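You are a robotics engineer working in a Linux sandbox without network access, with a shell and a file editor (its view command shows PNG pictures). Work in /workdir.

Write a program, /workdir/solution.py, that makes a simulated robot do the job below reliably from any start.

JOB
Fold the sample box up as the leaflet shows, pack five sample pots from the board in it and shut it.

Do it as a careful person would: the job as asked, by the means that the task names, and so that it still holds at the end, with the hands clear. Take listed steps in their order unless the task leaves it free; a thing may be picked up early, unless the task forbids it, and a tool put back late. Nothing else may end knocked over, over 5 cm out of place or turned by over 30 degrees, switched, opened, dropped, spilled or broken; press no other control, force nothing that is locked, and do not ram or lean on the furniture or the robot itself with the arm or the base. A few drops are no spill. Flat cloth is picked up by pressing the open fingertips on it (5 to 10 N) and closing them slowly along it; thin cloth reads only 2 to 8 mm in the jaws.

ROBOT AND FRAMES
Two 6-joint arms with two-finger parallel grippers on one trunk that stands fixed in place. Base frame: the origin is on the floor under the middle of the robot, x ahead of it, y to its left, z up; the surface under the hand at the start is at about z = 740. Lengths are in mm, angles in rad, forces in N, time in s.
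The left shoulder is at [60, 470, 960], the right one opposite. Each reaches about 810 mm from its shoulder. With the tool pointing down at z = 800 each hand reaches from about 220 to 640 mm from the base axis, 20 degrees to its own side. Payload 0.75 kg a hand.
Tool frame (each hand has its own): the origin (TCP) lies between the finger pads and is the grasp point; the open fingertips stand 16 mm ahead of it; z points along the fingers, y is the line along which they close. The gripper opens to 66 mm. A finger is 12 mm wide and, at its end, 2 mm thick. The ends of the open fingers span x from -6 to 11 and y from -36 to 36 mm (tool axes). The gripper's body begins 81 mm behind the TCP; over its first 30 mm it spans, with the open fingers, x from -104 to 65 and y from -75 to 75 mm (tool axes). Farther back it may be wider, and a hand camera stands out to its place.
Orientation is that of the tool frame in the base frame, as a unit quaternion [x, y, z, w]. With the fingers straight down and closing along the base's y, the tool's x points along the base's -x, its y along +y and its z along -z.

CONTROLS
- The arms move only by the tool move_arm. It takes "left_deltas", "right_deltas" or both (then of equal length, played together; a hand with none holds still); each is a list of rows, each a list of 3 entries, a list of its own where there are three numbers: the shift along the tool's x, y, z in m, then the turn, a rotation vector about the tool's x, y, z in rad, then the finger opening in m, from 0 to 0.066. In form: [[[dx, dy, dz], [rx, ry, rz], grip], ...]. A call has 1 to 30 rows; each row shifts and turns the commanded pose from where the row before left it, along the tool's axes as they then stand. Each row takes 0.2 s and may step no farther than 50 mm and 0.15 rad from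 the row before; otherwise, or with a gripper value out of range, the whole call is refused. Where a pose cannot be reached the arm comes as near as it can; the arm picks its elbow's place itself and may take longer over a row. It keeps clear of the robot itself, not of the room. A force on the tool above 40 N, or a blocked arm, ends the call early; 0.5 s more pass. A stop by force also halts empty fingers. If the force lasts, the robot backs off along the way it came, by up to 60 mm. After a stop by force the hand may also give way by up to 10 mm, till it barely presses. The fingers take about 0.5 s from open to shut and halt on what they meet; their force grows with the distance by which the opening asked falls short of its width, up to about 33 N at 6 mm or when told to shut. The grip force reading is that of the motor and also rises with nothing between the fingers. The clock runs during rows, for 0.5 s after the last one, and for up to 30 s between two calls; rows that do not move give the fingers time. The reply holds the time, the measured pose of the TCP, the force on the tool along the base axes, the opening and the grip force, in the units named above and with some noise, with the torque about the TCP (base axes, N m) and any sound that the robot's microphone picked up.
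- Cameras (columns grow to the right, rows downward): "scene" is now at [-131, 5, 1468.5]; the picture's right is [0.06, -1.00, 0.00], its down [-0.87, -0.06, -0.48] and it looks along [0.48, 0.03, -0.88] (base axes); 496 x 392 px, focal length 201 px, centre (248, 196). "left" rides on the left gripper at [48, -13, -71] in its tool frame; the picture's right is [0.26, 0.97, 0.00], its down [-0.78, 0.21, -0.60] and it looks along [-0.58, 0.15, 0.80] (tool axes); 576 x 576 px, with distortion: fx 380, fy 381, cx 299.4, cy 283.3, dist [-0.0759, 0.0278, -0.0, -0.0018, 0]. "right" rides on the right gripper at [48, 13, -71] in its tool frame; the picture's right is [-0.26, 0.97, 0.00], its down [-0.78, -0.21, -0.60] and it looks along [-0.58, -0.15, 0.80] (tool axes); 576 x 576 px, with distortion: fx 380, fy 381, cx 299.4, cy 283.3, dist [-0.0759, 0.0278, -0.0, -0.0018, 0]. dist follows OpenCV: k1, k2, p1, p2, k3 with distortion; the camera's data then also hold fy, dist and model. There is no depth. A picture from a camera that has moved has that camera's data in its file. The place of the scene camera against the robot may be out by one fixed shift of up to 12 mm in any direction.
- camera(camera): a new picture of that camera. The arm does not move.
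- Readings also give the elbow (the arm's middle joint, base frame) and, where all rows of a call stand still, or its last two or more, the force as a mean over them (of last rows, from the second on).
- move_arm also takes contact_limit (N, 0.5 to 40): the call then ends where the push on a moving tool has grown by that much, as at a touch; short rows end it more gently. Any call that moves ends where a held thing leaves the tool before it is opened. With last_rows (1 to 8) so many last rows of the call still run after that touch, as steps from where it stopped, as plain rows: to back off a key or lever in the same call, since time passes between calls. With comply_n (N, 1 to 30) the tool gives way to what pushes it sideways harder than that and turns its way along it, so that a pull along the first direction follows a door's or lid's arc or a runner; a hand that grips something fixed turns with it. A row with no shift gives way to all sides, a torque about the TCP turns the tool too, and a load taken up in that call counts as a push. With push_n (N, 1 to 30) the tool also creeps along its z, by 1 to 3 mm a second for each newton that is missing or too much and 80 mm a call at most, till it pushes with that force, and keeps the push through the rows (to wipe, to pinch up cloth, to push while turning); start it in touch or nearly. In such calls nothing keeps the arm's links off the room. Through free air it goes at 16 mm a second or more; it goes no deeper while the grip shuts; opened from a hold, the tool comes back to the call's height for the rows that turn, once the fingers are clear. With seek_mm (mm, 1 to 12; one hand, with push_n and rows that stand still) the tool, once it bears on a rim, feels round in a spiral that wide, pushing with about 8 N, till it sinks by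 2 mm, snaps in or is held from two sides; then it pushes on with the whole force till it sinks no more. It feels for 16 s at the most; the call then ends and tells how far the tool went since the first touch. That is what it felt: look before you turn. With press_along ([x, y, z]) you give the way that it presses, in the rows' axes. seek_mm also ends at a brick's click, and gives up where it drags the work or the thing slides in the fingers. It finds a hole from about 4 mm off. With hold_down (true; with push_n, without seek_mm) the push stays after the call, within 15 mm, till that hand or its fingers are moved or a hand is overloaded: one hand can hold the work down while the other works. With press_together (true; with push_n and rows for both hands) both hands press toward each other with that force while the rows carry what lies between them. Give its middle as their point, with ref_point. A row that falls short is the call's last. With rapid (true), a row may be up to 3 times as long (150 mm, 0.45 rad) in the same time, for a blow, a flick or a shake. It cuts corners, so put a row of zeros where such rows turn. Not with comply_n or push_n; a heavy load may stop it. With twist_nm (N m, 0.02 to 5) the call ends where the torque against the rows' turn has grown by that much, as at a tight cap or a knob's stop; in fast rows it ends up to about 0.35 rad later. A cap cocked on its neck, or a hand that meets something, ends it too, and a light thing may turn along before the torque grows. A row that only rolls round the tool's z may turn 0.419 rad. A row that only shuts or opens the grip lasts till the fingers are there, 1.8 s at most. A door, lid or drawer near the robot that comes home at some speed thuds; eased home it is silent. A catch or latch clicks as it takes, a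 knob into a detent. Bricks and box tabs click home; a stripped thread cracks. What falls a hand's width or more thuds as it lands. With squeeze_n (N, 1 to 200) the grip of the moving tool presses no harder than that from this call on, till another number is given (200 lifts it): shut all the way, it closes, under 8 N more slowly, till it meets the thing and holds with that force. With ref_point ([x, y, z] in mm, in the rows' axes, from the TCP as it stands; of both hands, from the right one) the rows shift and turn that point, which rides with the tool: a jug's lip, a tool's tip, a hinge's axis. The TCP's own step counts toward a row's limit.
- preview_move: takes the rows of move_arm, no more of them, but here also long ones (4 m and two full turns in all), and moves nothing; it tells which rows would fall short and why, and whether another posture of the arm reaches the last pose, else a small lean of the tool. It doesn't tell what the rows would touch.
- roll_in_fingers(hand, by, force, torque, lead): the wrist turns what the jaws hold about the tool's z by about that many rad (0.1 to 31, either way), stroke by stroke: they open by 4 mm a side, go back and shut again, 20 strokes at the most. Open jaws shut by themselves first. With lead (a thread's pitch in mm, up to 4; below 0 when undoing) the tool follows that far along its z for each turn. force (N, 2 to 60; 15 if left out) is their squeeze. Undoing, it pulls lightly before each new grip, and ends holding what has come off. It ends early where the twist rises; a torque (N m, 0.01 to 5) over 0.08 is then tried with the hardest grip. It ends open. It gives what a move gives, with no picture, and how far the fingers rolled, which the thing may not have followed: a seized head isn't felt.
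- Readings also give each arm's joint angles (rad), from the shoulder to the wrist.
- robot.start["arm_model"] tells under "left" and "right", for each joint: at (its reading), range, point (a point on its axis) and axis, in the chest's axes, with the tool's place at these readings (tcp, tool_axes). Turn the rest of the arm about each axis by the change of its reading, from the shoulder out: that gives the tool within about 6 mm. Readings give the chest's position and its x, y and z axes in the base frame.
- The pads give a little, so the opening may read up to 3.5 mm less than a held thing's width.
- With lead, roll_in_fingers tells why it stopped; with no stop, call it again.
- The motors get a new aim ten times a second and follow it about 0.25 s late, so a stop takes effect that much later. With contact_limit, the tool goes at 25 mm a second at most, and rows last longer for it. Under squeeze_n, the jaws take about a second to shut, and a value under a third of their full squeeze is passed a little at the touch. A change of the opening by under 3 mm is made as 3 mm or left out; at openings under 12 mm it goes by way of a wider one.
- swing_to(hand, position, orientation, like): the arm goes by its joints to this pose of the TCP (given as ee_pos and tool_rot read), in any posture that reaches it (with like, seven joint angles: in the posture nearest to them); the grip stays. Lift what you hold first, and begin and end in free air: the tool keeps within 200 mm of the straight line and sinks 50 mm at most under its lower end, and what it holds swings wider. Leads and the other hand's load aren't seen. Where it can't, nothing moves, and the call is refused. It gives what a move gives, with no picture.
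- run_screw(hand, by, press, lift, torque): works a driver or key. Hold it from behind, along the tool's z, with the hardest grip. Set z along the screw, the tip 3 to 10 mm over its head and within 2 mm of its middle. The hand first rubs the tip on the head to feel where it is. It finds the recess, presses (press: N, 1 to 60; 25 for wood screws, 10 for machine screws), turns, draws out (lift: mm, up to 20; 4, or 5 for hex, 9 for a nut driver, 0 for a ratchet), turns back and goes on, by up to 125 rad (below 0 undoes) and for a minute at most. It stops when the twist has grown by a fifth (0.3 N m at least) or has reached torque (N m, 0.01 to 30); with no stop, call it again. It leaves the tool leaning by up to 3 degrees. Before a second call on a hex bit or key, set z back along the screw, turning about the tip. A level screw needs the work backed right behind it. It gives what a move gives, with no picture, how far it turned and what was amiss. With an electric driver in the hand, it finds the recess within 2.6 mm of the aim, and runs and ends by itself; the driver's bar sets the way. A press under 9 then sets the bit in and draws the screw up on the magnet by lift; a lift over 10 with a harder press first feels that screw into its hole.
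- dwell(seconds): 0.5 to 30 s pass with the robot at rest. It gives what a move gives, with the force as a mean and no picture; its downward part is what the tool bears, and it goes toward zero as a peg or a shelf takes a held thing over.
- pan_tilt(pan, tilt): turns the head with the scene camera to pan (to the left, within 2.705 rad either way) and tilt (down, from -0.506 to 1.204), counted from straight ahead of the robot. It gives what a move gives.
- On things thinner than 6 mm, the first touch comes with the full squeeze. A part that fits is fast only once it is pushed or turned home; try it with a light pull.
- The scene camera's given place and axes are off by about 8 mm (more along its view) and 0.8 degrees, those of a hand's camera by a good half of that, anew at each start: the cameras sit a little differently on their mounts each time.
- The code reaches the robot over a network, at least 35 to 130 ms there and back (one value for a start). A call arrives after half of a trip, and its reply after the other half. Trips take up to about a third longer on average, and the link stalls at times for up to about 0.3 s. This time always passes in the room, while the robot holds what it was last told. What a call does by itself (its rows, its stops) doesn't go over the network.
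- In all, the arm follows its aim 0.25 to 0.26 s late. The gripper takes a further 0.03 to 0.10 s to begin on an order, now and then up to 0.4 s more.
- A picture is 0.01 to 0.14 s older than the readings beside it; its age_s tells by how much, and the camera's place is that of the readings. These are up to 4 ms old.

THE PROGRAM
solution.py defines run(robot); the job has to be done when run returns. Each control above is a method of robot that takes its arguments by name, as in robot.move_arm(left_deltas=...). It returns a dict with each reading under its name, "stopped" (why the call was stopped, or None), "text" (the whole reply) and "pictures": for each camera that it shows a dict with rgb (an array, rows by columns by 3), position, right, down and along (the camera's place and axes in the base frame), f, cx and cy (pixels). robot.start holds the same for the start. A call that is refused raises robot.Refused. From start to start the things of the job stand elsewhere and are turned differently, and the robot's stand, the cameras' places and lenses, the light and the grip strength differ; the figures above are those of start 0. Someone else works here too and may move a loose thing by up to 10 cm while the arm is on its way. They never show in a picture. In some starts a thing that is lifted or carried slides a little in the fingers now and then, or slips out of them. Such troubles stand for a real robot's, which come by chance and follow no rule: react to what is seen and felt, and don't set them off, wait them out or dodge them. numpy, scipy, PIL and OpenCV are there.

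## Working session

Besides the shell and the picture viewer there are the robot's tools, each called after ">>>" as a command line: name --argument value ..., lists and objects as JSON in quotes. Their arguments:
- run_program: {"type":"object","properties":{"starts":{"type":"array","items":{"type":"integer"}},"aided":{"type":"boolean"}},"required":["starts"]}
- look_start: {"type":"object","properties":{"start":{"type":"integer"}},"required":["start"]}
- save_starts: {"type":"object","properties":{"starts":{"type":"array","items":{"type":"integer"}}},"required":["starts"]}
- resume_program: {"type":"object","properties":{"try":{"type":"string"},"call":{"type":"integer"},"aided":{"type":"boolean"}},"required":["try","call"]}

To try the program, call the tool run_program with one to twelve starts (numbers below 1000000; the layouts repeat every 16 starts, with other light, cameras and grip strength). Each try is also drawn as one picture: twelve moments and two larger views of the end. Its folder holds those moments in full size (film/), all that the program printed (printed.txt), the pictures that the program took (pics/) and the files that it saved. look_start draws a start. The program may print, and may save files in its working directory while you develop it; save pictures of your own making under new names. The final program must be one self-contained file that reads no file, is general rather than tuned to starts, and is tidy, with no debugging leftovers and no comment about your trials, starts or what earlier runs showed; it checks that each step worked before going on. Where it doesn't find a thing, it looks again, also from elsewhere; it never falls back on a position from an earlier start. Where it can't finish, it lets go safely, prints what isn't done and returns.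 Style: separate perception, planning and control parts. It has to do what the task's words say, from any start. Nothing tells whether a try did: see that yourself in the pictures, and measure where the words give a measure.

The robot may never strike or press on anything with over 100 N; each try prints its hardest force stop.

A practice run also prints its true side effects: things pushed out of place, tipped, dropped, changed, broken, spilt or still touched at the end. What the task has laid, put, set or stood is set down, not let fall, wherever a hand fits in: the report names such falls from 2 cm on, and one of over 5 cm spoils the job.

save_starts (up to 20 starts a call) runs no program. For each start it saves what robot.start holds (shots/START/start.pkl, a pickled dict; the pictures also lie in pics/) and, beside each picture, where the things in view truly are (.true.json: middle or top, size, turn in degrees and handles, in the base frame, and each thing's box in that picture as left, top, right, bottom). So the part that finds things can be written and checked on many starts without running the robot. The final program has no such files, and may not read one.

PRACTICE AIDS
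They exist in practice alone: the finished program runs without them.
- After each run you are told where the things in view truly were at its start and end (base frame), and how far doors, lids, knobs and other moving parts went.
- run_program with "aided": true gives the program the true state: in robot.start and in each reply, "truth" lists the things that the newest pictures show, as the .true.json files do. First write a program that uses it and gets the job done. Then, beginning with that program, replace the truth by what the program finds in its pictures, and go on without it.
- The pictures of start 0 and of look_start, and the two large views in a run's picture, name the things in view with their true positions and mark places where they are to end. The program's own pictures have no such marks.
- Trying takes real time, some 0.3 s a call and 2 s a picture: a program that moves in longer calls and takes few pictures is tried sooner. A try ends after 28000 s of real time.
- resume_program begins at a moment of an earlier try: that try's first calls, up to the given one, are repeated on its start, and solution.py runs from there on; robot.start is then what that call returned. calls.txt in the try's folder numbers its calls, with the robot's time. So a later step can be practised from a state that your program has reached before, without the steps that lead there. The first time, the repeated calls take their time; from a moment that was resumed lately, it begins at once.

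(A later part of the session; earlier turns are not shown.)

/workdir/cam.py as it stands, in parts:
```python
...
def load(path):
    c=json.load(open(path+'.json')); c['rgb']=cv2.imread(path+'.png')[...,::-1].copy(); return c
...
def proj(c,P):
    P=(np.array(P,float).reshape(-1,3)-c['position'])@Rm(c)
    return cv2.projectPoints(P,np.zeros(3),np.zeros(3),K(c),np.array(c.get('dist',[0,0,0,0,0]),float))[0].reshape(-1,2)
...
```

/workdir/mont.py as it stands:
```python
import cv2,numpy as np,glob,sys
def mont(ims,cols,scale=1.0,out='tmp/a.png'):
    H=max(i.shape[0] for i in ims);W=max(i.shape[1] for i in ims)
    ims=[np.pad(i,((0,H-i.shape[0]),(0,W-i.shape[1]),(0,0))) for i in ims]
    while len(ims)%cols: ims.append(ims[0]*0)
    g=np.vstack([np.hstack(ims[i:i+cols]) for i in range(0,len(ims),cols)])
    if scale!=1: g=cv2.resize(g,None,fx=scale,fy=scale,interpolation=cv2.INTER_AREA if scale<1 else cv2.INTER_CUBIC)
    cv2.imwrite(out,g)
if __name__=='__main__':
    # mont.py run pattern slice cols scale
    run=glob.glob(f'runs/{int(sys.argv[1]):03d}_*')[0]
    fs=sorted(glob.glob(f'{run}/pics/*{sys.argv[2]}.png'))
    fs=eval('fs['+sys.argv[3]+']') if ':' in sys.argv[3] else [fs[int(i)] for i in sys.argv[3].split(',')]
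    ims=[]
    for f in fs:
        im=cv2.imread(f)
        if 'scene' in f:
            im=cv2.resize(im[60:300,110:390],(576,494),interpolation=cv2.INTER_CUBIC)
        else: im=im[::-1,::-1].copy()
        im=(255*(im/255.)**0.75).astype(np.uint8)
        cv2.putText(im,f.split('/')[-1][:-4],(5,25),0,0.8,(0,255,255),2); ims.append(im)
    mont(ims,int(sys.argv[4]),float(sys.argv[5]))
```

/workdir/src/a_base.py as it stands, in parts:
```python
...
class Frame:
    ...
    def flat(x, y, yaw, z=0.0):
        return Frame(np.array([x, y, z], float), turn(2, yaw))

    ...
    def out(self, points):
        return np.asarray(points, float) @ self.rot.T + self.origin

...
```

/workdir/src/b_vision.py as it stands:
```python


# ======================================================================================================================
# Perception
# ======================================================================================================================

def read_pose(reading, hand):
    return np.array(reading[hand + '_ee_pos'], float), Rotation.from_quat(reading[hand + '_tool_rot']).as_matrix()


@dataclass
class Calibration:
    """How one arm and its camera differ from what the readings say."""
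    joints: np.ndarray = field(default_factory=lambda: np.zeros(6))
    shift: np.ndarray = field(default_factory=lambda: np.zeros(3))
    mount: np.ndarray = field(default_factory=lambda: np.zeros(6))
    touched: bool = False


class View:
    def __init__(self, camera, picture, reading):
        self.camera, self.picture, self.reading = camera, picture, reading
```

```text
truly, parts that move: sample box back wall turns from 90 (shut) to 0 (open) degrees: -0 at the start, -0 to -0 on the way, -0 at the end; sample box right back ear turns from 90 (shut) to 0 (open) degrees: 0 at the start, 0 to 0 on the way, 0 at the end; sample box right side turns from 90 (shut) to 0 (open) degrees: 0 at the start, 0 to 0 on the way, 0 at the end; sample box lid turns from 90 (shut) to 0 (open) degrees: -0 at the start, -0 to -0 on the way, -0 at the end; sample box right lid wing turns from 90 (shut) to 0 (open) degrees: 0 at the start, 0 to 0 on the way, 0 at the end; sample box front wall turns from 90 (shut) to 0 (open) degrees: -0 at the start, -0 to -0 on the way, -0 at the end; sample box right front ear turns from 90 (shut) to 0 (open) degrees: -0 at the start, -0 to -0 on the way, -0 at the end; sample box left back ear turns from 90 (shut) to 0 (open) degrees: 0 at the start, 0 to 0 on the way, 0 at the end
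left [-49.  -0. 111.  -2.  84.  -6.] True
left [-24.   8. 112.  -0.  60. 109.] True
left [ -60.   18.   98.    0.   65. -106.] True
left [ -35.    2.  121.   -6.   33. -177.] False
right [ 73.  57.  15.  -0. 108.   4.] False
right [79. 62. 24. -3. 80. 55.] True
right [ 61.  40.  65.   2.  60. -54.] True
right [46. 28. 78.  1. 89.  3.] True

start 9: the program ran to its end; ended at 34 s after 18 calls; force stops 0; side effects: none; picture: runs/025_start9/film.png
truly, at the start (base frame, mm): sample box middle [344.0, 172.0, 741.0], turned -68.0 degrees; sample pot middle [455.0, -207.0, 761.0], turned -122.0 degrees; sample box inside top [346.0, 172.0, 743.0], turned -68.0 degrees; sample pot middle [426.0, -127.0, 761.0], turned -156.0 degrees; sample pot middle [397.0, -47.0, 761.0], turned 170.0 degrees; sample pot middle [336.0, -115.0, 761.0], turned -173.0 degrees; sample pot middle [365.0, -194.0, 761.0], turned -139.0 degrees; sample box right side middle [391.0, 55.0, 741.0], turned to 0.0 degrees (shut 90.0, open 0.0); sample box front wall middle [253.0, 135.0, 741.0], turned to -0.0 degrees (shut 90.0, open 0.0); sample box right front ear middle [298.0, 18.0, 741.0], turned to -0.0 degrees (shut 90.0, open 0.0); sample box wall top middle [227.0, 125.0, 741.0], turned to -0.0 degrees (shut 90.0, open 0.0); sample box inner wall middle [201.0, 115.0, 741.0], turned to -0.0 degrees (shut 90.0, open 0.0); sample box back wall middle [436.0, 208.0, 741.0], turned to -0.0 degrees (shut 90.0, open 0.0); sample box right back ear middle [482.0, 91.0, 741.0], turned to 0.0 degrees (shut 90.0, open 0.0); sample box left side middle [298.0, 289.0, 741.0], turned to 0.0 degrees (shut 90.0, open 0.0); sample box left front ear middle [205.0, 252.0,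 741.0], turned to -0.0 degrees (shut 90.0, open 0.0)
truly, at the end (base frame, mm): sample box middle [344.0, 172.0, 741.0], turned -68.0 degrees; sample pot middle [455.0, -207.0, 761.0], turned -122.0 degrees; sample box inside top [346.0, 172.0, 743.0], turned -68.0 degrees; sample pot middle [426.0, -127.0, 761.0], turned -156.0 degrees; sample pot middle [397.0, -47.0, 761.0], turned 170.0 degrees; sample pot middle [336.0, -115.0, 761.0], turned -173.0 degrees; sample pot middle [365.0, -194.0, 761.0], turned -139.0 degrees; board middle [388.0, -141.0, 744.0], turned -160.0 degrees; sample box right front ear middle [298.0, 18.0, 741.0], turned to -0.0 degrees (shut 90.0, open 0.0); sample box right side middle [391.0, 55.0, 741.0], turned to 0.0 degrees (shut 90.0, open 0.0); sample box right back ear middle [482.0, 91.0, 741.0], turned to 0.0 degrees (shut 90.0, open 0.0); sample box left side middle [298.0, 289.0, 741.0], turned to 0.0 degrees (shut 90.0, open 0.0); sample box wall top middle [227.0, 125.0, 741.0], turned to -0.0 degrees (shut 90.0, open 0.0); sample box inner wall middle [201.0, 115.0, 741.0], turned to -0.0 degrees (shut 90.0, open 0.0); sample box front wall middle [253.0, 135.0, 741.0], turned to -0.0 degrees (shut 90.0, open 0.0); sample box left back ear middle [389.0, 325.0, 741.0], turned to 0.0 degrees (shut 90.0, open 0.0)
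truly, parts that move: sample box right side turns from 90 (shut) to 0 (open) degrees: 0 at the start, 0 to 0 on the way, 0 at the end; sample box front wall turns from 90 (shut) to 0 (open) degrees: -0 at the start, -0 to -0 on the way, -0 at the end; sample box right front ear turns from 90 (shut) to 0 (open) degrees: -0 at the start, -0 to -0 on the way, -0 at the end; sample box wall top turns from 90 (shut) to 0 (open) degrees: -0 at the start, -0 to -0 on the way, -0 at the end; sample box inner wall turns from 90 (shut) to 0 (open) degrees: -0 at the start, -0 to -0 on the way, -0 at the end; sample box back wall turns from 90 (shut) to 0 (open) degrees: -0 at the start, -0 to -0 on the way, -0 at the end; sample box right back ear turns from 90 (shut) to 0 (open) degrees: 0 at the start, 0 to 0 on the way, 0 at the end; sample box left side turns from 90 (shut) to 0 (open) degrees: 0 at the start, 0 to 0 on the way, 0 at the end
left [-47.  10.  98.  -1.  87.  -5.] True
left [-25.  17.  99.  -0.  64. 107.] True
left [ -56.   27.   82.    0.   70. -105.] True
left [ -34.   11.  108.   -5.   36. -180.] False
right [ 68.  51.  26.  -0. 103.   4.] True
right [74. 59. 30. -3. 76. 56.] True
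right [ 56.  39.  67.   2.  60. -54.] True
right [48. 23. 87.  1. 85.  3.] True

start 10: the program ran to its end; ended at 36 s after 18 calls; force stops 0; side effects: none; picture: runs/025_start10/film.png
truly, at the start (base frame, mm): sample box middle [326.0, 103.0, 741.0], turned -29.0 degrees; sample pot middle [381.0, -243.0, 761.0], turned -70.0 degrees; sample box inside top [327.0, 104.0, 743.0], turned -29.0 degrees; sample pot middle [444.0, -106.0, 761.0], turned -19.0 degrees; sample pot middle [373.0, -153.0, 761.0], turned -53.0 degrees; sample pot middle [302.0, -199.0, 761.0], turned -87.0 degrees; sample pot middle [452.0, -196.0, 761.0], turned -36.0 degrees; board middle [395.0, -186.0, 744.0], turned -57.0 degrees; sample box front wall middle [277.0, 16.0, 741.0], turned to -0.0 degrees (shut 90.0, open 0.0); sample box wall top middle [264.0, -8.0, 741.0], turned to -0.0 degrees (shut 90.0, open 0.0); sample box inner wall middle [250.0, -32.0, 741.0], turned to -0.0 degrees (shut 90.0, open 0.0); sample box left front ear middle [167.0, 77.0, 741.0], turned to -0.0 degrees (shut 90.0, open 0.0); sample box left side middle [216.0, 164.0, 741.0], turned to 0.0 degrees (shut 90.0, open 0.0); sample box right front ear middle [387.0, -46.0, 741.0], turned to -0.0 degrees (shut 90.0, open 0.0); sample box right side middle [436.0, 41.0, 741.0], turned to 0.0 degrees (shut 90.0, open 0.0); sample box back wall middle [374.0, 189.0, 741.0], turned to -0.0 degrees (shut 90.0, open 0.0)
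truly, at the end (base frame, mm): sample box middle [326.0, 103.0, 741.0], turned -29.0 degrees; sample pot middle [381.0, -243.0, 761.0], turned -70.0 degrees; sample box inside top [327.0, 104.0, 743.0], turned -29.0 degrees; sample pot middle [444.0, -106.0, 761.0], turned -19.0 degrees; sample pot middle [373.0, -153.0, 761.0], turned -53.0 degrees; sample pot middle [302.0, -199.0, 761.0], turned -87.0 degrees; sample pot middle [452.0, -196.0, 761.0], turned -36.0 degrees; board middle [395.0, -186.0, 744.0], turned -57.0 degrees; sample box right front ear middle [387.0, -46.0, 741.0], turned to -0.0 degrees (shut 90.0, open 0.0); sample box inner wall middle [250.0, -32.0, 741.0], turned to -0.0 degrees (shut 90.0, open 0.0); sample box wall top middle [264.0, -8.0, 741.0], turned to -0.0 degrees (shut 90.0, open 0.0); sample box front wall middle [277.0, 16.0, 741.0], turned to -0.0 degrees (shut 90.0, open 0.0); sample box right side middle [436.0, 41.0, 741.0], turned to 0.0 degrees (shut 90.0, open 0.0); sample box left lid wing middle [321.0, 329.0, 741.0], turned to 0.0 degrees (shut 90.0, open 0.0); sample box left front ear middle [167.0, 77.0, 741.0], turned to -0.0 degrees (shut 90.0, open 0.0); sample box left back ear middle [264.0, 250.0, 741.0], turned to 0.0 degrees (shut 90.0, open 0.0)
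truly, parts that move: sample box front wall turns from 90 (shut) to 0 (open) degrees: -0 at the start, -0 to -0 on the way, -0 at the end; sample box wall top turns from 90 (shut) to 0 (open) degrees: -0 at the start, -0 to -0 on the way, -0 at the end; sample box inner wall turns from 90 (shut) to 0 (open) degrees: -0 at the start, -0 to -0 on the way, -0 at the end; sample box left front ear turns from 90 (shut) to 0 (open) degrees: -0 at the start, -0 to -0 on the way, -0 at the end; sample box left side turns from 90 (shut) to 0 (open) degrees: 0 at the start, 0 to 0 on the way, 0 at the end; sample box right front ear turns from 90 (shut) to 0 (open) degrees: -0 at the start, -0 to -0 on the way, -0 at the end; sample box right side turns from 90 (shut) to 0 (open) degrees: 0 at the start, 0 to 0 on the way, 0 at the end; sample box back wall turns from 90 (shut) to 0 (open) degrees: -0 at the start, -0 to -0 on the way, -0 at the end
left [-54.  12.  96.  -1.  87.  -5.] True
left [-33.  19.  96.  -0.  65. 106.] True
left [ -64.   29.   79.    0.   72. -104.] True
left [ -42.   13.  106.   -5.   37. -180.] False
right [70. 31. 63. -0. 86.  5.] True
right [76. 40. 65. -3. 60. 58.] True
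right [ 56.  27.  87.   3.  51. -55.] True
right [45. 17. 96.  1. 82.  4.] True

start 11: the program ran to its end; ended at 34 s after 18 calls; force stops 0; side effects: none; picture: runs/025_start11/film.png
truly, at the start (base frame, mm): sample box middle [327.0, 128.0, 741.0], turned -80.0 degrees; sample pot middle [309.0, -106.0, 761.0], turned 85.0 degrees; sample box inside top [329.0, 129.0, 743.0], turned -80.0 degrees; sample pot middle [311.0, -197.0, 761.0], turned 68.0 degrees; sample pot middle [235.0, -159.0, 761.0], turned 102.0 degrees; sample pot middle [387.0, -235.0, 761.0], turned 34.0 degrees; sample pot middle [385.0, -144.0, 761.0], turned 51.0 degrees; sample box right side middle [349.0, 4.0, 741.0], turned to 0.0 degrees (shut 90.0, open 0.0); sample box right back ear middle [446.0, 22.0, 741.0], turned to 0.0 degrees (shut 90.0, open 0.0); sample box right front ear middle [251.0, -13.0, 741.0], turned to -0.0 degrees (shut 90.0, open 0.0); sample box back wall middle [424.0, 146.0, 741.0], turned to -0.0 degrees (shut 90.0, open 0.0); sample box front wall middle [230.0, 111.0, 741.0], turned to -0.0 degrees (shut 90.0, open 0.0); sample box right lid wing middle [540.0, 49.0, 741.0], turned to 0.0 degrees (shut 90.0, open 0.0); board middle [329.0, -161.0, 744.0], turned 64.0 degrees; sample box lid middle [516.0, 162.0, 741.0], turned to 0.0 degrees (shut 90.0, open 0.0); sample box left side middle [305.0, 253.0, 741.0], turned to 0.0 degrees (shut 90.0, open 0.0)
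truly, at the end (base frame, mm): sample box middle [327.0, 128.0, 741.0], turned -80.0 degrees; sample pot middle [309.0, -106.0, 761.0], turned 85.0 degrees; sample box inside top [329.0, 129.0, 743.0], turned -80.0 degrees; sample pot middle [311.0, -197.0, 761.0], turned 68.0 degrees; sample pot middle [235.0, -159.0, 761.0], turned 102.0 degrees; sample pot middle [387.0, -235.0, 761.0], turned 34.0 degrees; sample pot middle [385.0, -144.0, 761.0], turned 51.0 degrees; board middle [329.0, -161.0, 744.0], turned 64.0 degrees; sample box right front ear middle [251.0, -13.0, 741.0], turned to -0.0 degrees (shut 90.0, open 0.0); sample box right side middle [349.0, 4.0, 741.0], turned to 0.0 degrees (shut 90.0, open 0.0); sample box right back ear middle [446.0, 22.0, 741.0], turned to 0.0 degrees (shut 90.0, open 0.0); sample box wall top middle [202.0, 106.0, 741.0], turned to -0.0 degrees (shut 90.0, open 0.0); sample box front wall middle [230.0, 111.0, 741.0], turned to -0.0 degrees (shut 90.0, open 0.0); sample box inner wall middle [175.0, 101.0, 741.0], turned to -0.0 degrees (shut 90.0, open 0.0); sample box left side middle [305.0, 253.0, 741.0], turned to 0.0 degrees (shut 90.0, open 0.0); box leaflet middle [562.0, 531.0, 873.0], turned -85.0 degrees
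truly, parts that move: sample box right side turns from 90 (shut) to 0 (open) degrees: 0 at the start, 0 to 0 on the way, 0 at the end; sample box right back ear turns from 90 (shut) to 0 (open) degrees: 0 at the start, 0 to 0 on the way, 0 at the end; sample box right front ear turns from 90 (shut) to 0 (open) degrees: -0 at the start, -0 to -0 on the way, -0 at the end; sample box back wall turns from 90 (shut) to 0 (open) degrees: -0 at the start, -0 to -0 on the way, -0 at the end; sample box front wall turns from 90 (shut) to 0 (open) degrees: -0 at the start, -0 to -0 on the way, -0 at the end; sample box right lid wing turns from 90 (shut) to 0 (open) degrees: 0 at the start, 0 to 0 on the way, 0 at the end; sample box lid turns from 90 (shut) to 0 (open) degrees: 0 at the start, 0 to 0 on the way, 0 at the end; sample box left side turns from 90 (shut) to 0 (open) degrees: 0 at the start, 0 to 0 on the way, 0 at the end
left [-52.  14.  92.  -1.  89.  -5.] True
left [-32.  21.  92.  -0.  67. 106.] True
left [ -61.   32.   74.    0.   74. -104.] True
left [-41.  15. 102.  -5.  38. 180.] False
right [68. 32. 60. -0. 88.  5.] True
right [75. 42. 62. -3. 61. 58.] True
right [ 55.  29.  85.   3.  52. -55.] True
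right [ 53.  11. 105.   1.  79.   4.] True

start 12: the program ran to its end; ended at 34 s after 16 calls; force stops 0; side effects: none; picture: runs/025_start12/film.png
truly, at the start (base frame, mm): sample box middle [336.0, 204.0, 741.0], turned -102.0 degrees; sample pot middle [415.0, -126.0, 761.0], turned 168.0 degrees; sample box inside top [337.0, 203.0, 743.0], turned -102.0 degrees; sample pot middle [552.0, -64.0, 761.0], turned 117.0 degrees; sample pot middle [462.0, -55.0, 761.0], turned 134.0 degrees; sample pot middle [458.0, -205.0, 761.0], turned -175.0 degrees; sample pot middle [505.0, -134.0, 761.0], turned 151.0 degrees; sample box right side middle [310.0, 80.0, 741.0], turned to 0.0 degrees (shut 90.0, open 0.0); sample box right back ear middle [407.0, 61.0, 741.0], turned to 0.0 degrees (shut 90.0, open 0.0); sample box back wall middle [432.0, 184.0, 741.0], turned to -0.0 degrees (shut 90.0, open 0.0); sample box right front ear middle [213.0, 100.0, 741.0], turned to -0.0 degrees (shut 90.0, open 0.0); sample box front wall middle [239.0, 223.0, 741.0], turned to -0.0 degrees (shut 90.0, open 0.0); sample box wall top middle [211.0, 229.0, 741.0], turned to -0.0 degrees (shut 90.0, open 0.0); sample box inner wall middle [185.0, 234.0, 741.0], turned to -0.0 degrees (shut 90.0, open 0.0); board middle [472.0, -112.0, 744.0], turned 147.0 degrees; sample box right lid wing middle [504.0, 51.0, 741.0], turned to 0.0 degrees (shut 90.0, open 0.0)
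truly, at the end (base frame, mm): sample box middle [336.0, 204.0, 741.0], turned -102.0 degrees; sample pot middle [415.0, -126.0, 761.0], turned 168.0 degrees; sample box inside top [337.0, 203.0, 743.0], turned -102.0 degrees; sample pot middle [552.0, -64.0, 761.0], turned 117.0 degrees; sample pot middle [462.0, -55.0, 761.0], turned 134.0 degrees; sample pot middle [458.0, -205.0, 761.0], turned -175.0 degrees; sample pot middle [505.0, -134.0, 761.0], turned 151.0 degrees; board middle [472.0, -112.0, 744.0], turned 147.0 degrees; sample box right back ear middle [407.0, 61.0, 741.0], turned to 0.0 degrees (shut 90.0, open 0.0); sample box right lid wing middle [504.0, 51.0, 741.0], turned to 0.0 degrees (shut 90.0, open 0.0); sample box right side middle [310.0, 80.0, 741.0], turned to 0.0 degrees (shut 90.0, open 0.0); sample box left front ear middle [263.0, 347.0, 741.0], turned to -0.0 degrees (shut 90.0, open 0.0); sample box left side middle [361.0, 327.0, 741.0], turned to 0.0 degrees (shut 90.0, open 0.0); sample box right front ear middle [213.0, 100.0, 741.0], turned to -0.0 degrees (shut 90.0, open 0.0); sample box back wall middle [432.0, 184.0, 741.0], turned to -0.0 degrees (shut 90.0, open 0.0); sample box lid middle [524.0, 165.0, 741.0], turned to -0.0 degrees (shut 90.0, open 0.0)
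truly, parts that move: sample box right side turns from 90 (shut) to 0 (open) degrees: 0 at the start, 0 to 0 on the way, 0 at the end; sample box right back ear turns from 90 (shut) to 0 (open) degrees: 0 at the start, 0 to 0 on the way, 0 at the end; sample box back wall turns from 90 (shut) to 0 (open) degrees: -0 at the start, -0 to -0 on the way, -0 at the end; sample box right front ear turns from 90 (shut) to 0 (open) degrees: -0 at the start, -0 to -0 on the way, -0 at the end; sample box front wall turns from 90 (shut) to 0 (open) degrees: -0 at the start, -0 to -0 on the way, -0 at the end; sample box wall top turns from 90 (shut) to 0 (open) degrees: -0 at the start, -0 to -0 on the way, -0 at the end; sample box inner wall turns from 90 (shut) to 0 (open) degrees: -0 at the start, -0 to -0 on the way, -0 at the end; sample box right lid wing turns from 90 (shut) to 0 (open) degrees: 0 at the start, 0 to 0 on the way, 0 at the end
left [-46.   8. 101.  -1.  86.  -5.] True
left [-24.  15. 101.  -0.  63. 107.] True
left [ -56.   26.   85.    0.   69. -105.] True
left [ -34.    9.  110.   -5.   36. -179.] False
right [ 69.  58.  13.  -0. 109.   4.] False
right [75. 62. 23. -3. 80. 55.] True
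right [ 57.  40.  65.   2.  60. -54.] True
right [43. 38. 61.  1. 96.  3.] True

start 13: the program ran to its end; ended at 25 s after 12 calls; force stops 0; side effects: none; picture: runs/025_start13/film.png
truly, at the start (base frame, mm): sample box middle [304.0, 292.0, 741.0], turned -96.0 degrees; sample pot middle [363.0, -121.0, 761.0], turned 157.0 degrees; sample box inside top [306.0, 292.0, 743.0], turned -96.0 degrees; sample pot middle [325.0, -196.0, 761.0], turned -169.0 degrees; sample pot middle [402.0, -45.0, 761.0], turned 123.0 degrees; sample pot middle [311.0, -46.0, 761.0], turned 140.0 degrees; sample pot middle [273.0, -122.0, 761.0], turned 174.0 degrees; board middle [328.0, -103.0, 744.0], turned 153.0 degrees; sample box right side middle [291.0, 167.0, 741.0], turned to 0.0 degrees (shut 90.0, open 0.0); sample box right front ear middle [191.0, 178.0, 741.0], turned to -0.0 degrees (shut 90.0, open 0.0); sample box right back ear middle [388.0, 157.0, 741.0], turned to 0.0 degrees (shut 90.0, open 0.0); sample box front wall middle [206.0, 303.0, 741.0], turned to -0.0 degrees (shut 90.0, open 0.0); sample box wall top middle [178.0, 306.0, 741.0], turned to -0.0 degrees (shut 90.0, open 0.0); sample box back wall middle [402.0, 282.0, 741.0], turned to -0.0 degrees (shut 90.0, open 0.0); sample box inner wall middle [151.0, 309.0, 741.0], turned to -0.0 degrees (shut 90.0, open 0.0); sample box right lid wing middle [486.0, 157.0, 741.0], turned to 0.0 degrees (shut 90.0, open 0.0)
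truly, at the end (base frame, mm): sample box middle [304.0, 292.0, 741.0], turned -96.0 degrees; sample pot middle [363.0, -121.0, 761.0], turned 157.0 degrees; sample box inside top [306.0, 292.0, 743.0], turned -96.0 degrees; sample pot middle [325.0, -196.0, 761.0], turned -169.0 degrees; sample pot middle [402.0, -45.0, 761.0], turned 123.0 degrees; sample pot middle [311.0, -46.0, 761.0], turned 140.0 degrees; sample pot middle [273.0, -122.0, 761.0], turned 174.0 degrees; board middle [328.0, -103.0, 744.0], turned 153.0 degrees; sample box left front ear middle [218.0, 428.0, 741.0], turned to -0.0 degrees (shut 90.0, open 0.0); sample box left side middle [317.0, 418.0, 741.0], turned to 0.0 degrees (shut 90.0, open 0.0); sample box left back ear middle [415.0, 407.0, 741.0], turned to 0.0 degrees (shut 90.0, open 0.0); sample box front wall middle [206.0, 303.0, 741.0], turned to -0.0 degrees (shut 90.0, open 0.0); sample box wall top middle [178.0, 306.0, 741.0], turned to -0.0 degrees (shut 90.0, open 0.0); sample box inner wall middle [151.0, 309.0, 741.0], turned to -0.0 degrees (shut 90.0, open 0.0); sample box right side middle [291.0, 167.0, 741.0], turned to 0.0 degrees (shut 90.0, open 0.0); sample box right back ear middle [388.0, 157.0, 741.0], turned to 0.0 degrees (shut 90.0, open 0.0)
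truly, parts that move: sample box right side turns from 90 (shut) to 0 (open) degrees: 0 at the start, 0 to 0 on the way, 0 at the end; sample box right front ear turns from 90 (shut) to 0 (open) degrees: -0 at the start, -0 to -0 on the way, -0 at the end; sample box right back ear turns from 90 (shut) to 0 (open) degrees: 0 at the start, 0 to 0 on the way, 0 at the end; sample box front wall turns from 90 (shut) to 0 (open) degrees: -0 at the start, -0 to -0 on the way, -0 at the end; sample box wall top turns from 90 (shut) to 0 (open) degrees: -0 at the start, -0 to -0 on the way, -0 at the end; sample box back wall turns from 90 (shut) to 0 (open) degrees: -0 at the start, -0 to -0 on the way, -0 at the end; sample box inner wall turns from 90 (shut) to 0 (open) degrees: -0 at the start, -0 to -0 on the way, -0 at the end; sample box right lid wing turns from 90 (shut) to 0 (open) degrees: 0 at the start, 0 to 0 on the way, 0 at the end
left [-39.  -6. 118.  -2.  83.  -6.] True
left [-12.   3. 119.  -0.  58. 111.] True
left [ -51.   12.  106.    0.   62. -108.] True
left [ -23.   -4.  128.   -7.   32. -175.] False
right [73. nan nan nan nan nan] False
right [79. nan nan nan nan nan] False
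right [63. nan nan nan nan nan] False
right [57. 20. 92.  1. 83.  4.] True

start 14: the program ran to its end; ended at 28 s after 14 calls; force stops 0; side effects: none; picture: runs/025_start14/film.png
truly, at the start (base frame, mm): sample box middle [338.0, 290.0, 741.0], turned -123.0 degrees; sample pot middle [368.0, -85.0, 761.0], turned -78.0 degrees; sample box inside top [340.0, 289.0, 743.0], turned -123.0 degrees; sample pot middle [421.0, -158.0, 761.0], turned -61.0 degrees; sample pot middle [452.0, -73.0, 761.0], turned -44.0 degrees; sample pot middle [284.0, -97.0, 761.0], turned -112.0 degrees; sample pot middle [337.0, -170.0, 761.0], turned -95.0 degrees; sample box back wall middle [421.0, 235.0, 741.0], turned to -0.0 degrees (shut 90.0, open 0.0); sample box right back ear middle [351.0, 130.0, 741.0], turned to 0.0 degrees (shut 90.0, open 0.0); sample box right side middle [269.0, 184.0, 741.0], turned to 0.0 degrees (shut 90.0, open 0.0); board middle [374.0, -125.0, 744.0], turned -82.0 degrees; sample box lid middle [499.0, 184.0, 741.0], turned to 0.0 degrees (shut 90.0, open 0.0); sample box right lid wing middle [437.0, 86.0, 741.0], turned to 0.0 degrees (shut 90.0, open 0.0); sample box front wall middle [256.0, 344.0, 741.0], turned to -0.0 degrees (shut 90.0, open 0.0); sample box left back ear middle [490.0, 341.0, 741.0], turned to 0.0 degrees (shut 90.0, open 0.0); sample box left side middle [408.0, 395.0, 741.0], turned to 0.0 degrees (shut 90.0, open 0.0)
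truly, at the end (base frame, mm): sample box middle [338.0, 290.0, 741.0], turned -123.0 degrees; sample pot middle [368.0, -85.0, 761.0], turned -78.0 degrees; sample box inside top [340.0, 289.0, 743.0], turned -123.0 degrees; sample pot middle [421.0, -158.0, 761.0], turned -61.0 degrees; sample pot middle [452.0, -73.0, 761.0], turned -44.0 degrees; sample pot middle [284.0, -97.0, 761.0], turned -112.0 degrees; sample pot middle [337.0, -170.0, 761.0], turned -95.0 degrees; board middle [374.0, -125.0, 744.0], turned -82.0 degrees; sample box left front ear middle [324.0, 450.0, 741.0], turned to -0.0 degrees (shut 90.0, open 0.0); sample box inner wall middle [210.0, 374.0, 741.0], turned to -0.0 degrees (shut 90.0, open 0.0); sample box wall top middle [232.0, 359.0, 741.0], turned to -0.0 degrees (shut 90.0, open 0.0); sample box right lid wing middle [437.0, 86.0, 741.0], turned to 0.0 degrees (shut 90.0, open 0.0); sample box front wall middle [256.0, 344.0, 741.0], turned to -0.0 degrees (shut 90.0, open 0.0); sample box right back ear middle [351.0, 130.0, 741.0], turned to 0.0 degrees (shut 90.0, open 0.0); sample box left side middle [408.0, 395.0, 741.0], turned to 0.0 degrees (shut 90.0, open 0.0); sample box right side middle [269.0, 184.0, 741.0], turned to 0.0 degrees (shut 90.0, open 0.0)
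truly, parts that move: sample box back wall turns from 90 (shut) to 0 (open) degrees: -0 at the start, -0 to -0 on the way, -0 at the end; sample box right back ear turns from 90 (shut) to 0 (open) degrees: 0 at the start, 0 to 0 on the way, 0 at the end; sample box right side turns from 90 (shut) to 0 (open) degrees: 0 at the start, 0 to 0 on the way, 0 at the end; sample box lid turns from 90 (shut) to 0 (open) degrees: 0 at the start, 0 to 0 on the way, 0 at the end; sample box right lid wing turns from 90 (shut) to 0 (open) degrees: 0 at the start, 0 to 0 on the way, 0 at the end; sample box front wall turns from 90 (shut) to 0 (open) degrees: -0 at the start, -0 to -0 on the way, -0 at the end; sample box left back ear turns from 90 (shut) to 0 (open) degrees: 0 at the start, 0 to 0 on the way, 0 at the end; sample box left side turns from 90 (shut) to 0 (open) degrees: 0 at the start, 0 to 0 on the way, 0 at the end
left [-39.  -0. 111.  -2.  84.  -6.] True
left [-14.   8. 112.  -0.  60. 109.] True
left [ -49.   18.   98.    0.   65. -106.] True
left [ -25.    2.  121.   -6.   33. -177.] False
right [71. nan nan nan nan nan] False
right [76. nan nan nan nan nan] False
right [ 60.  63.  20.   2.  82. -52.] True
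right [52. 23. 87.  1. 85.  3.] True
```

```bash
cd /workdir && cat src/a_base.py src/b_vision.py src/d_control.py > tmp/S.py && cat > tmp/lf2.py <<'E'
import sys;sys.path.insert(0,'.');sys.path.insert(0,'tmp')
from S import *
import pickle,glob,cam as C
from mont import mont
ims=[]
for s,(x,y,yaw) in {0:(708,427,-76),2:(566,495,-96),11:(562,531,-85)}.items():
    L=pickle.load(open(glob.glob(f'runs/02[45]_start{s}/log.pkl')[0],'rb'));c=L[0]['picture'];F=Frame.flat(x,y,yaw,740)
    im=cv2.resize(c['rgb'][...,::-1],None,fx=4,fy=4,interpolation=cv2.INTER_CUBIC)
    for poly in ([(210,-96.5,0),(-210,-96.5,0),(-210,96.5,0),(210,96.5,0)],[(210,-96.5,0),(-210,-96.5,0),(-210,20,265),(210,20,265)]):
        uv=C.proj(c,F.out(poly));cv2.polylines(im,[((uv+.5)*4).astype(np.int32)],True,(0,0,255),1)
    ims.append(im[400:1100,:800])
mont(ims,3,.8)
E
python3 tmp/lf2.py
```

```text
(no output)
```

View /workdir/tmp/a.png

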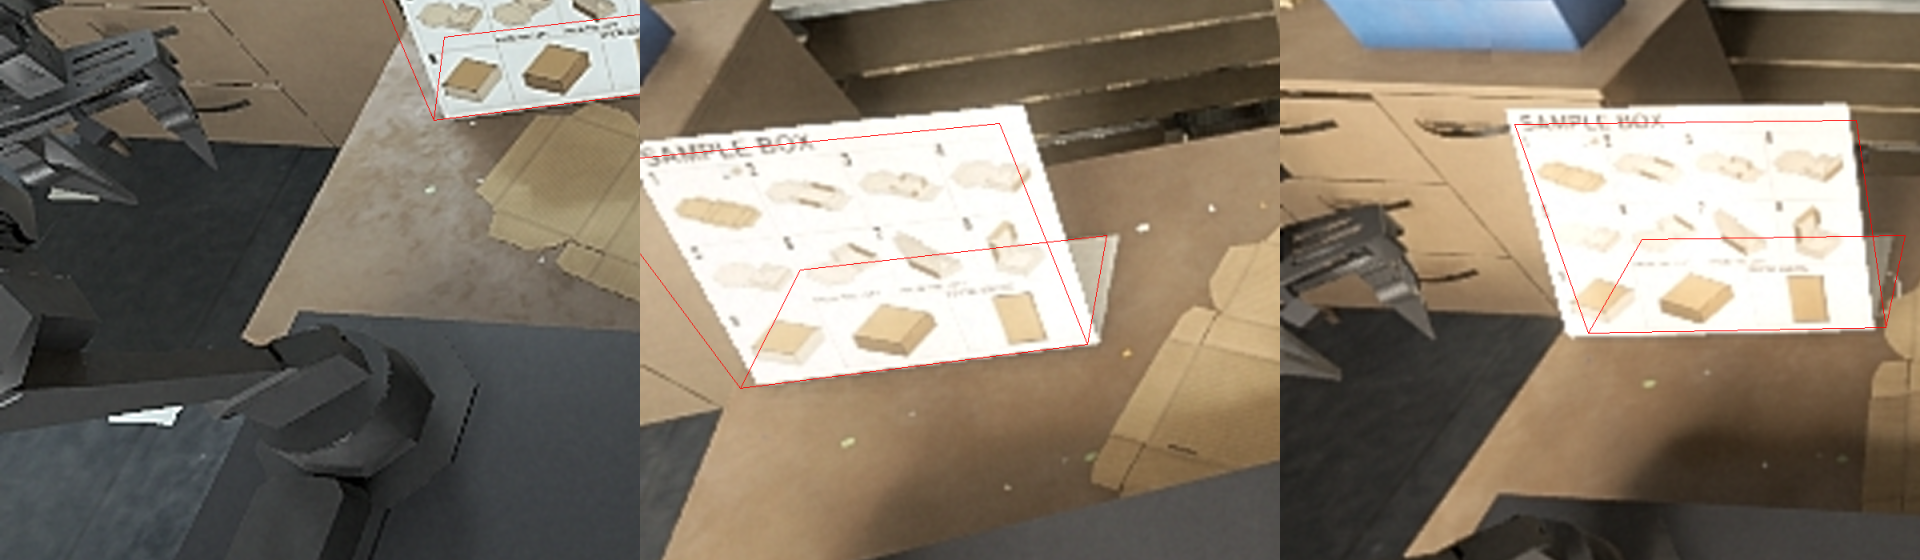

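```bash
cd /workdir && cat > tmp/pv.py <<'E'
import sys;sys.path.insert(0,'.');sys.path.insert(0,'tmp')
from S import *
import pickle,glob,cam as C
from mont import mont
ims=[]
for s in (0,2,5,7,9,12):
    L=pickle.load(open(glob.glob(f'runs/02[45]_start{s}/log.pkl')[0],'rb'));c=L[-1]['picture']
    ims.append(c['rgb'][::-1,::-1,::-1].copy())
mont(ims,3,1.0)
E
python3 tmp/pv.py
```

```text
(no output)
```

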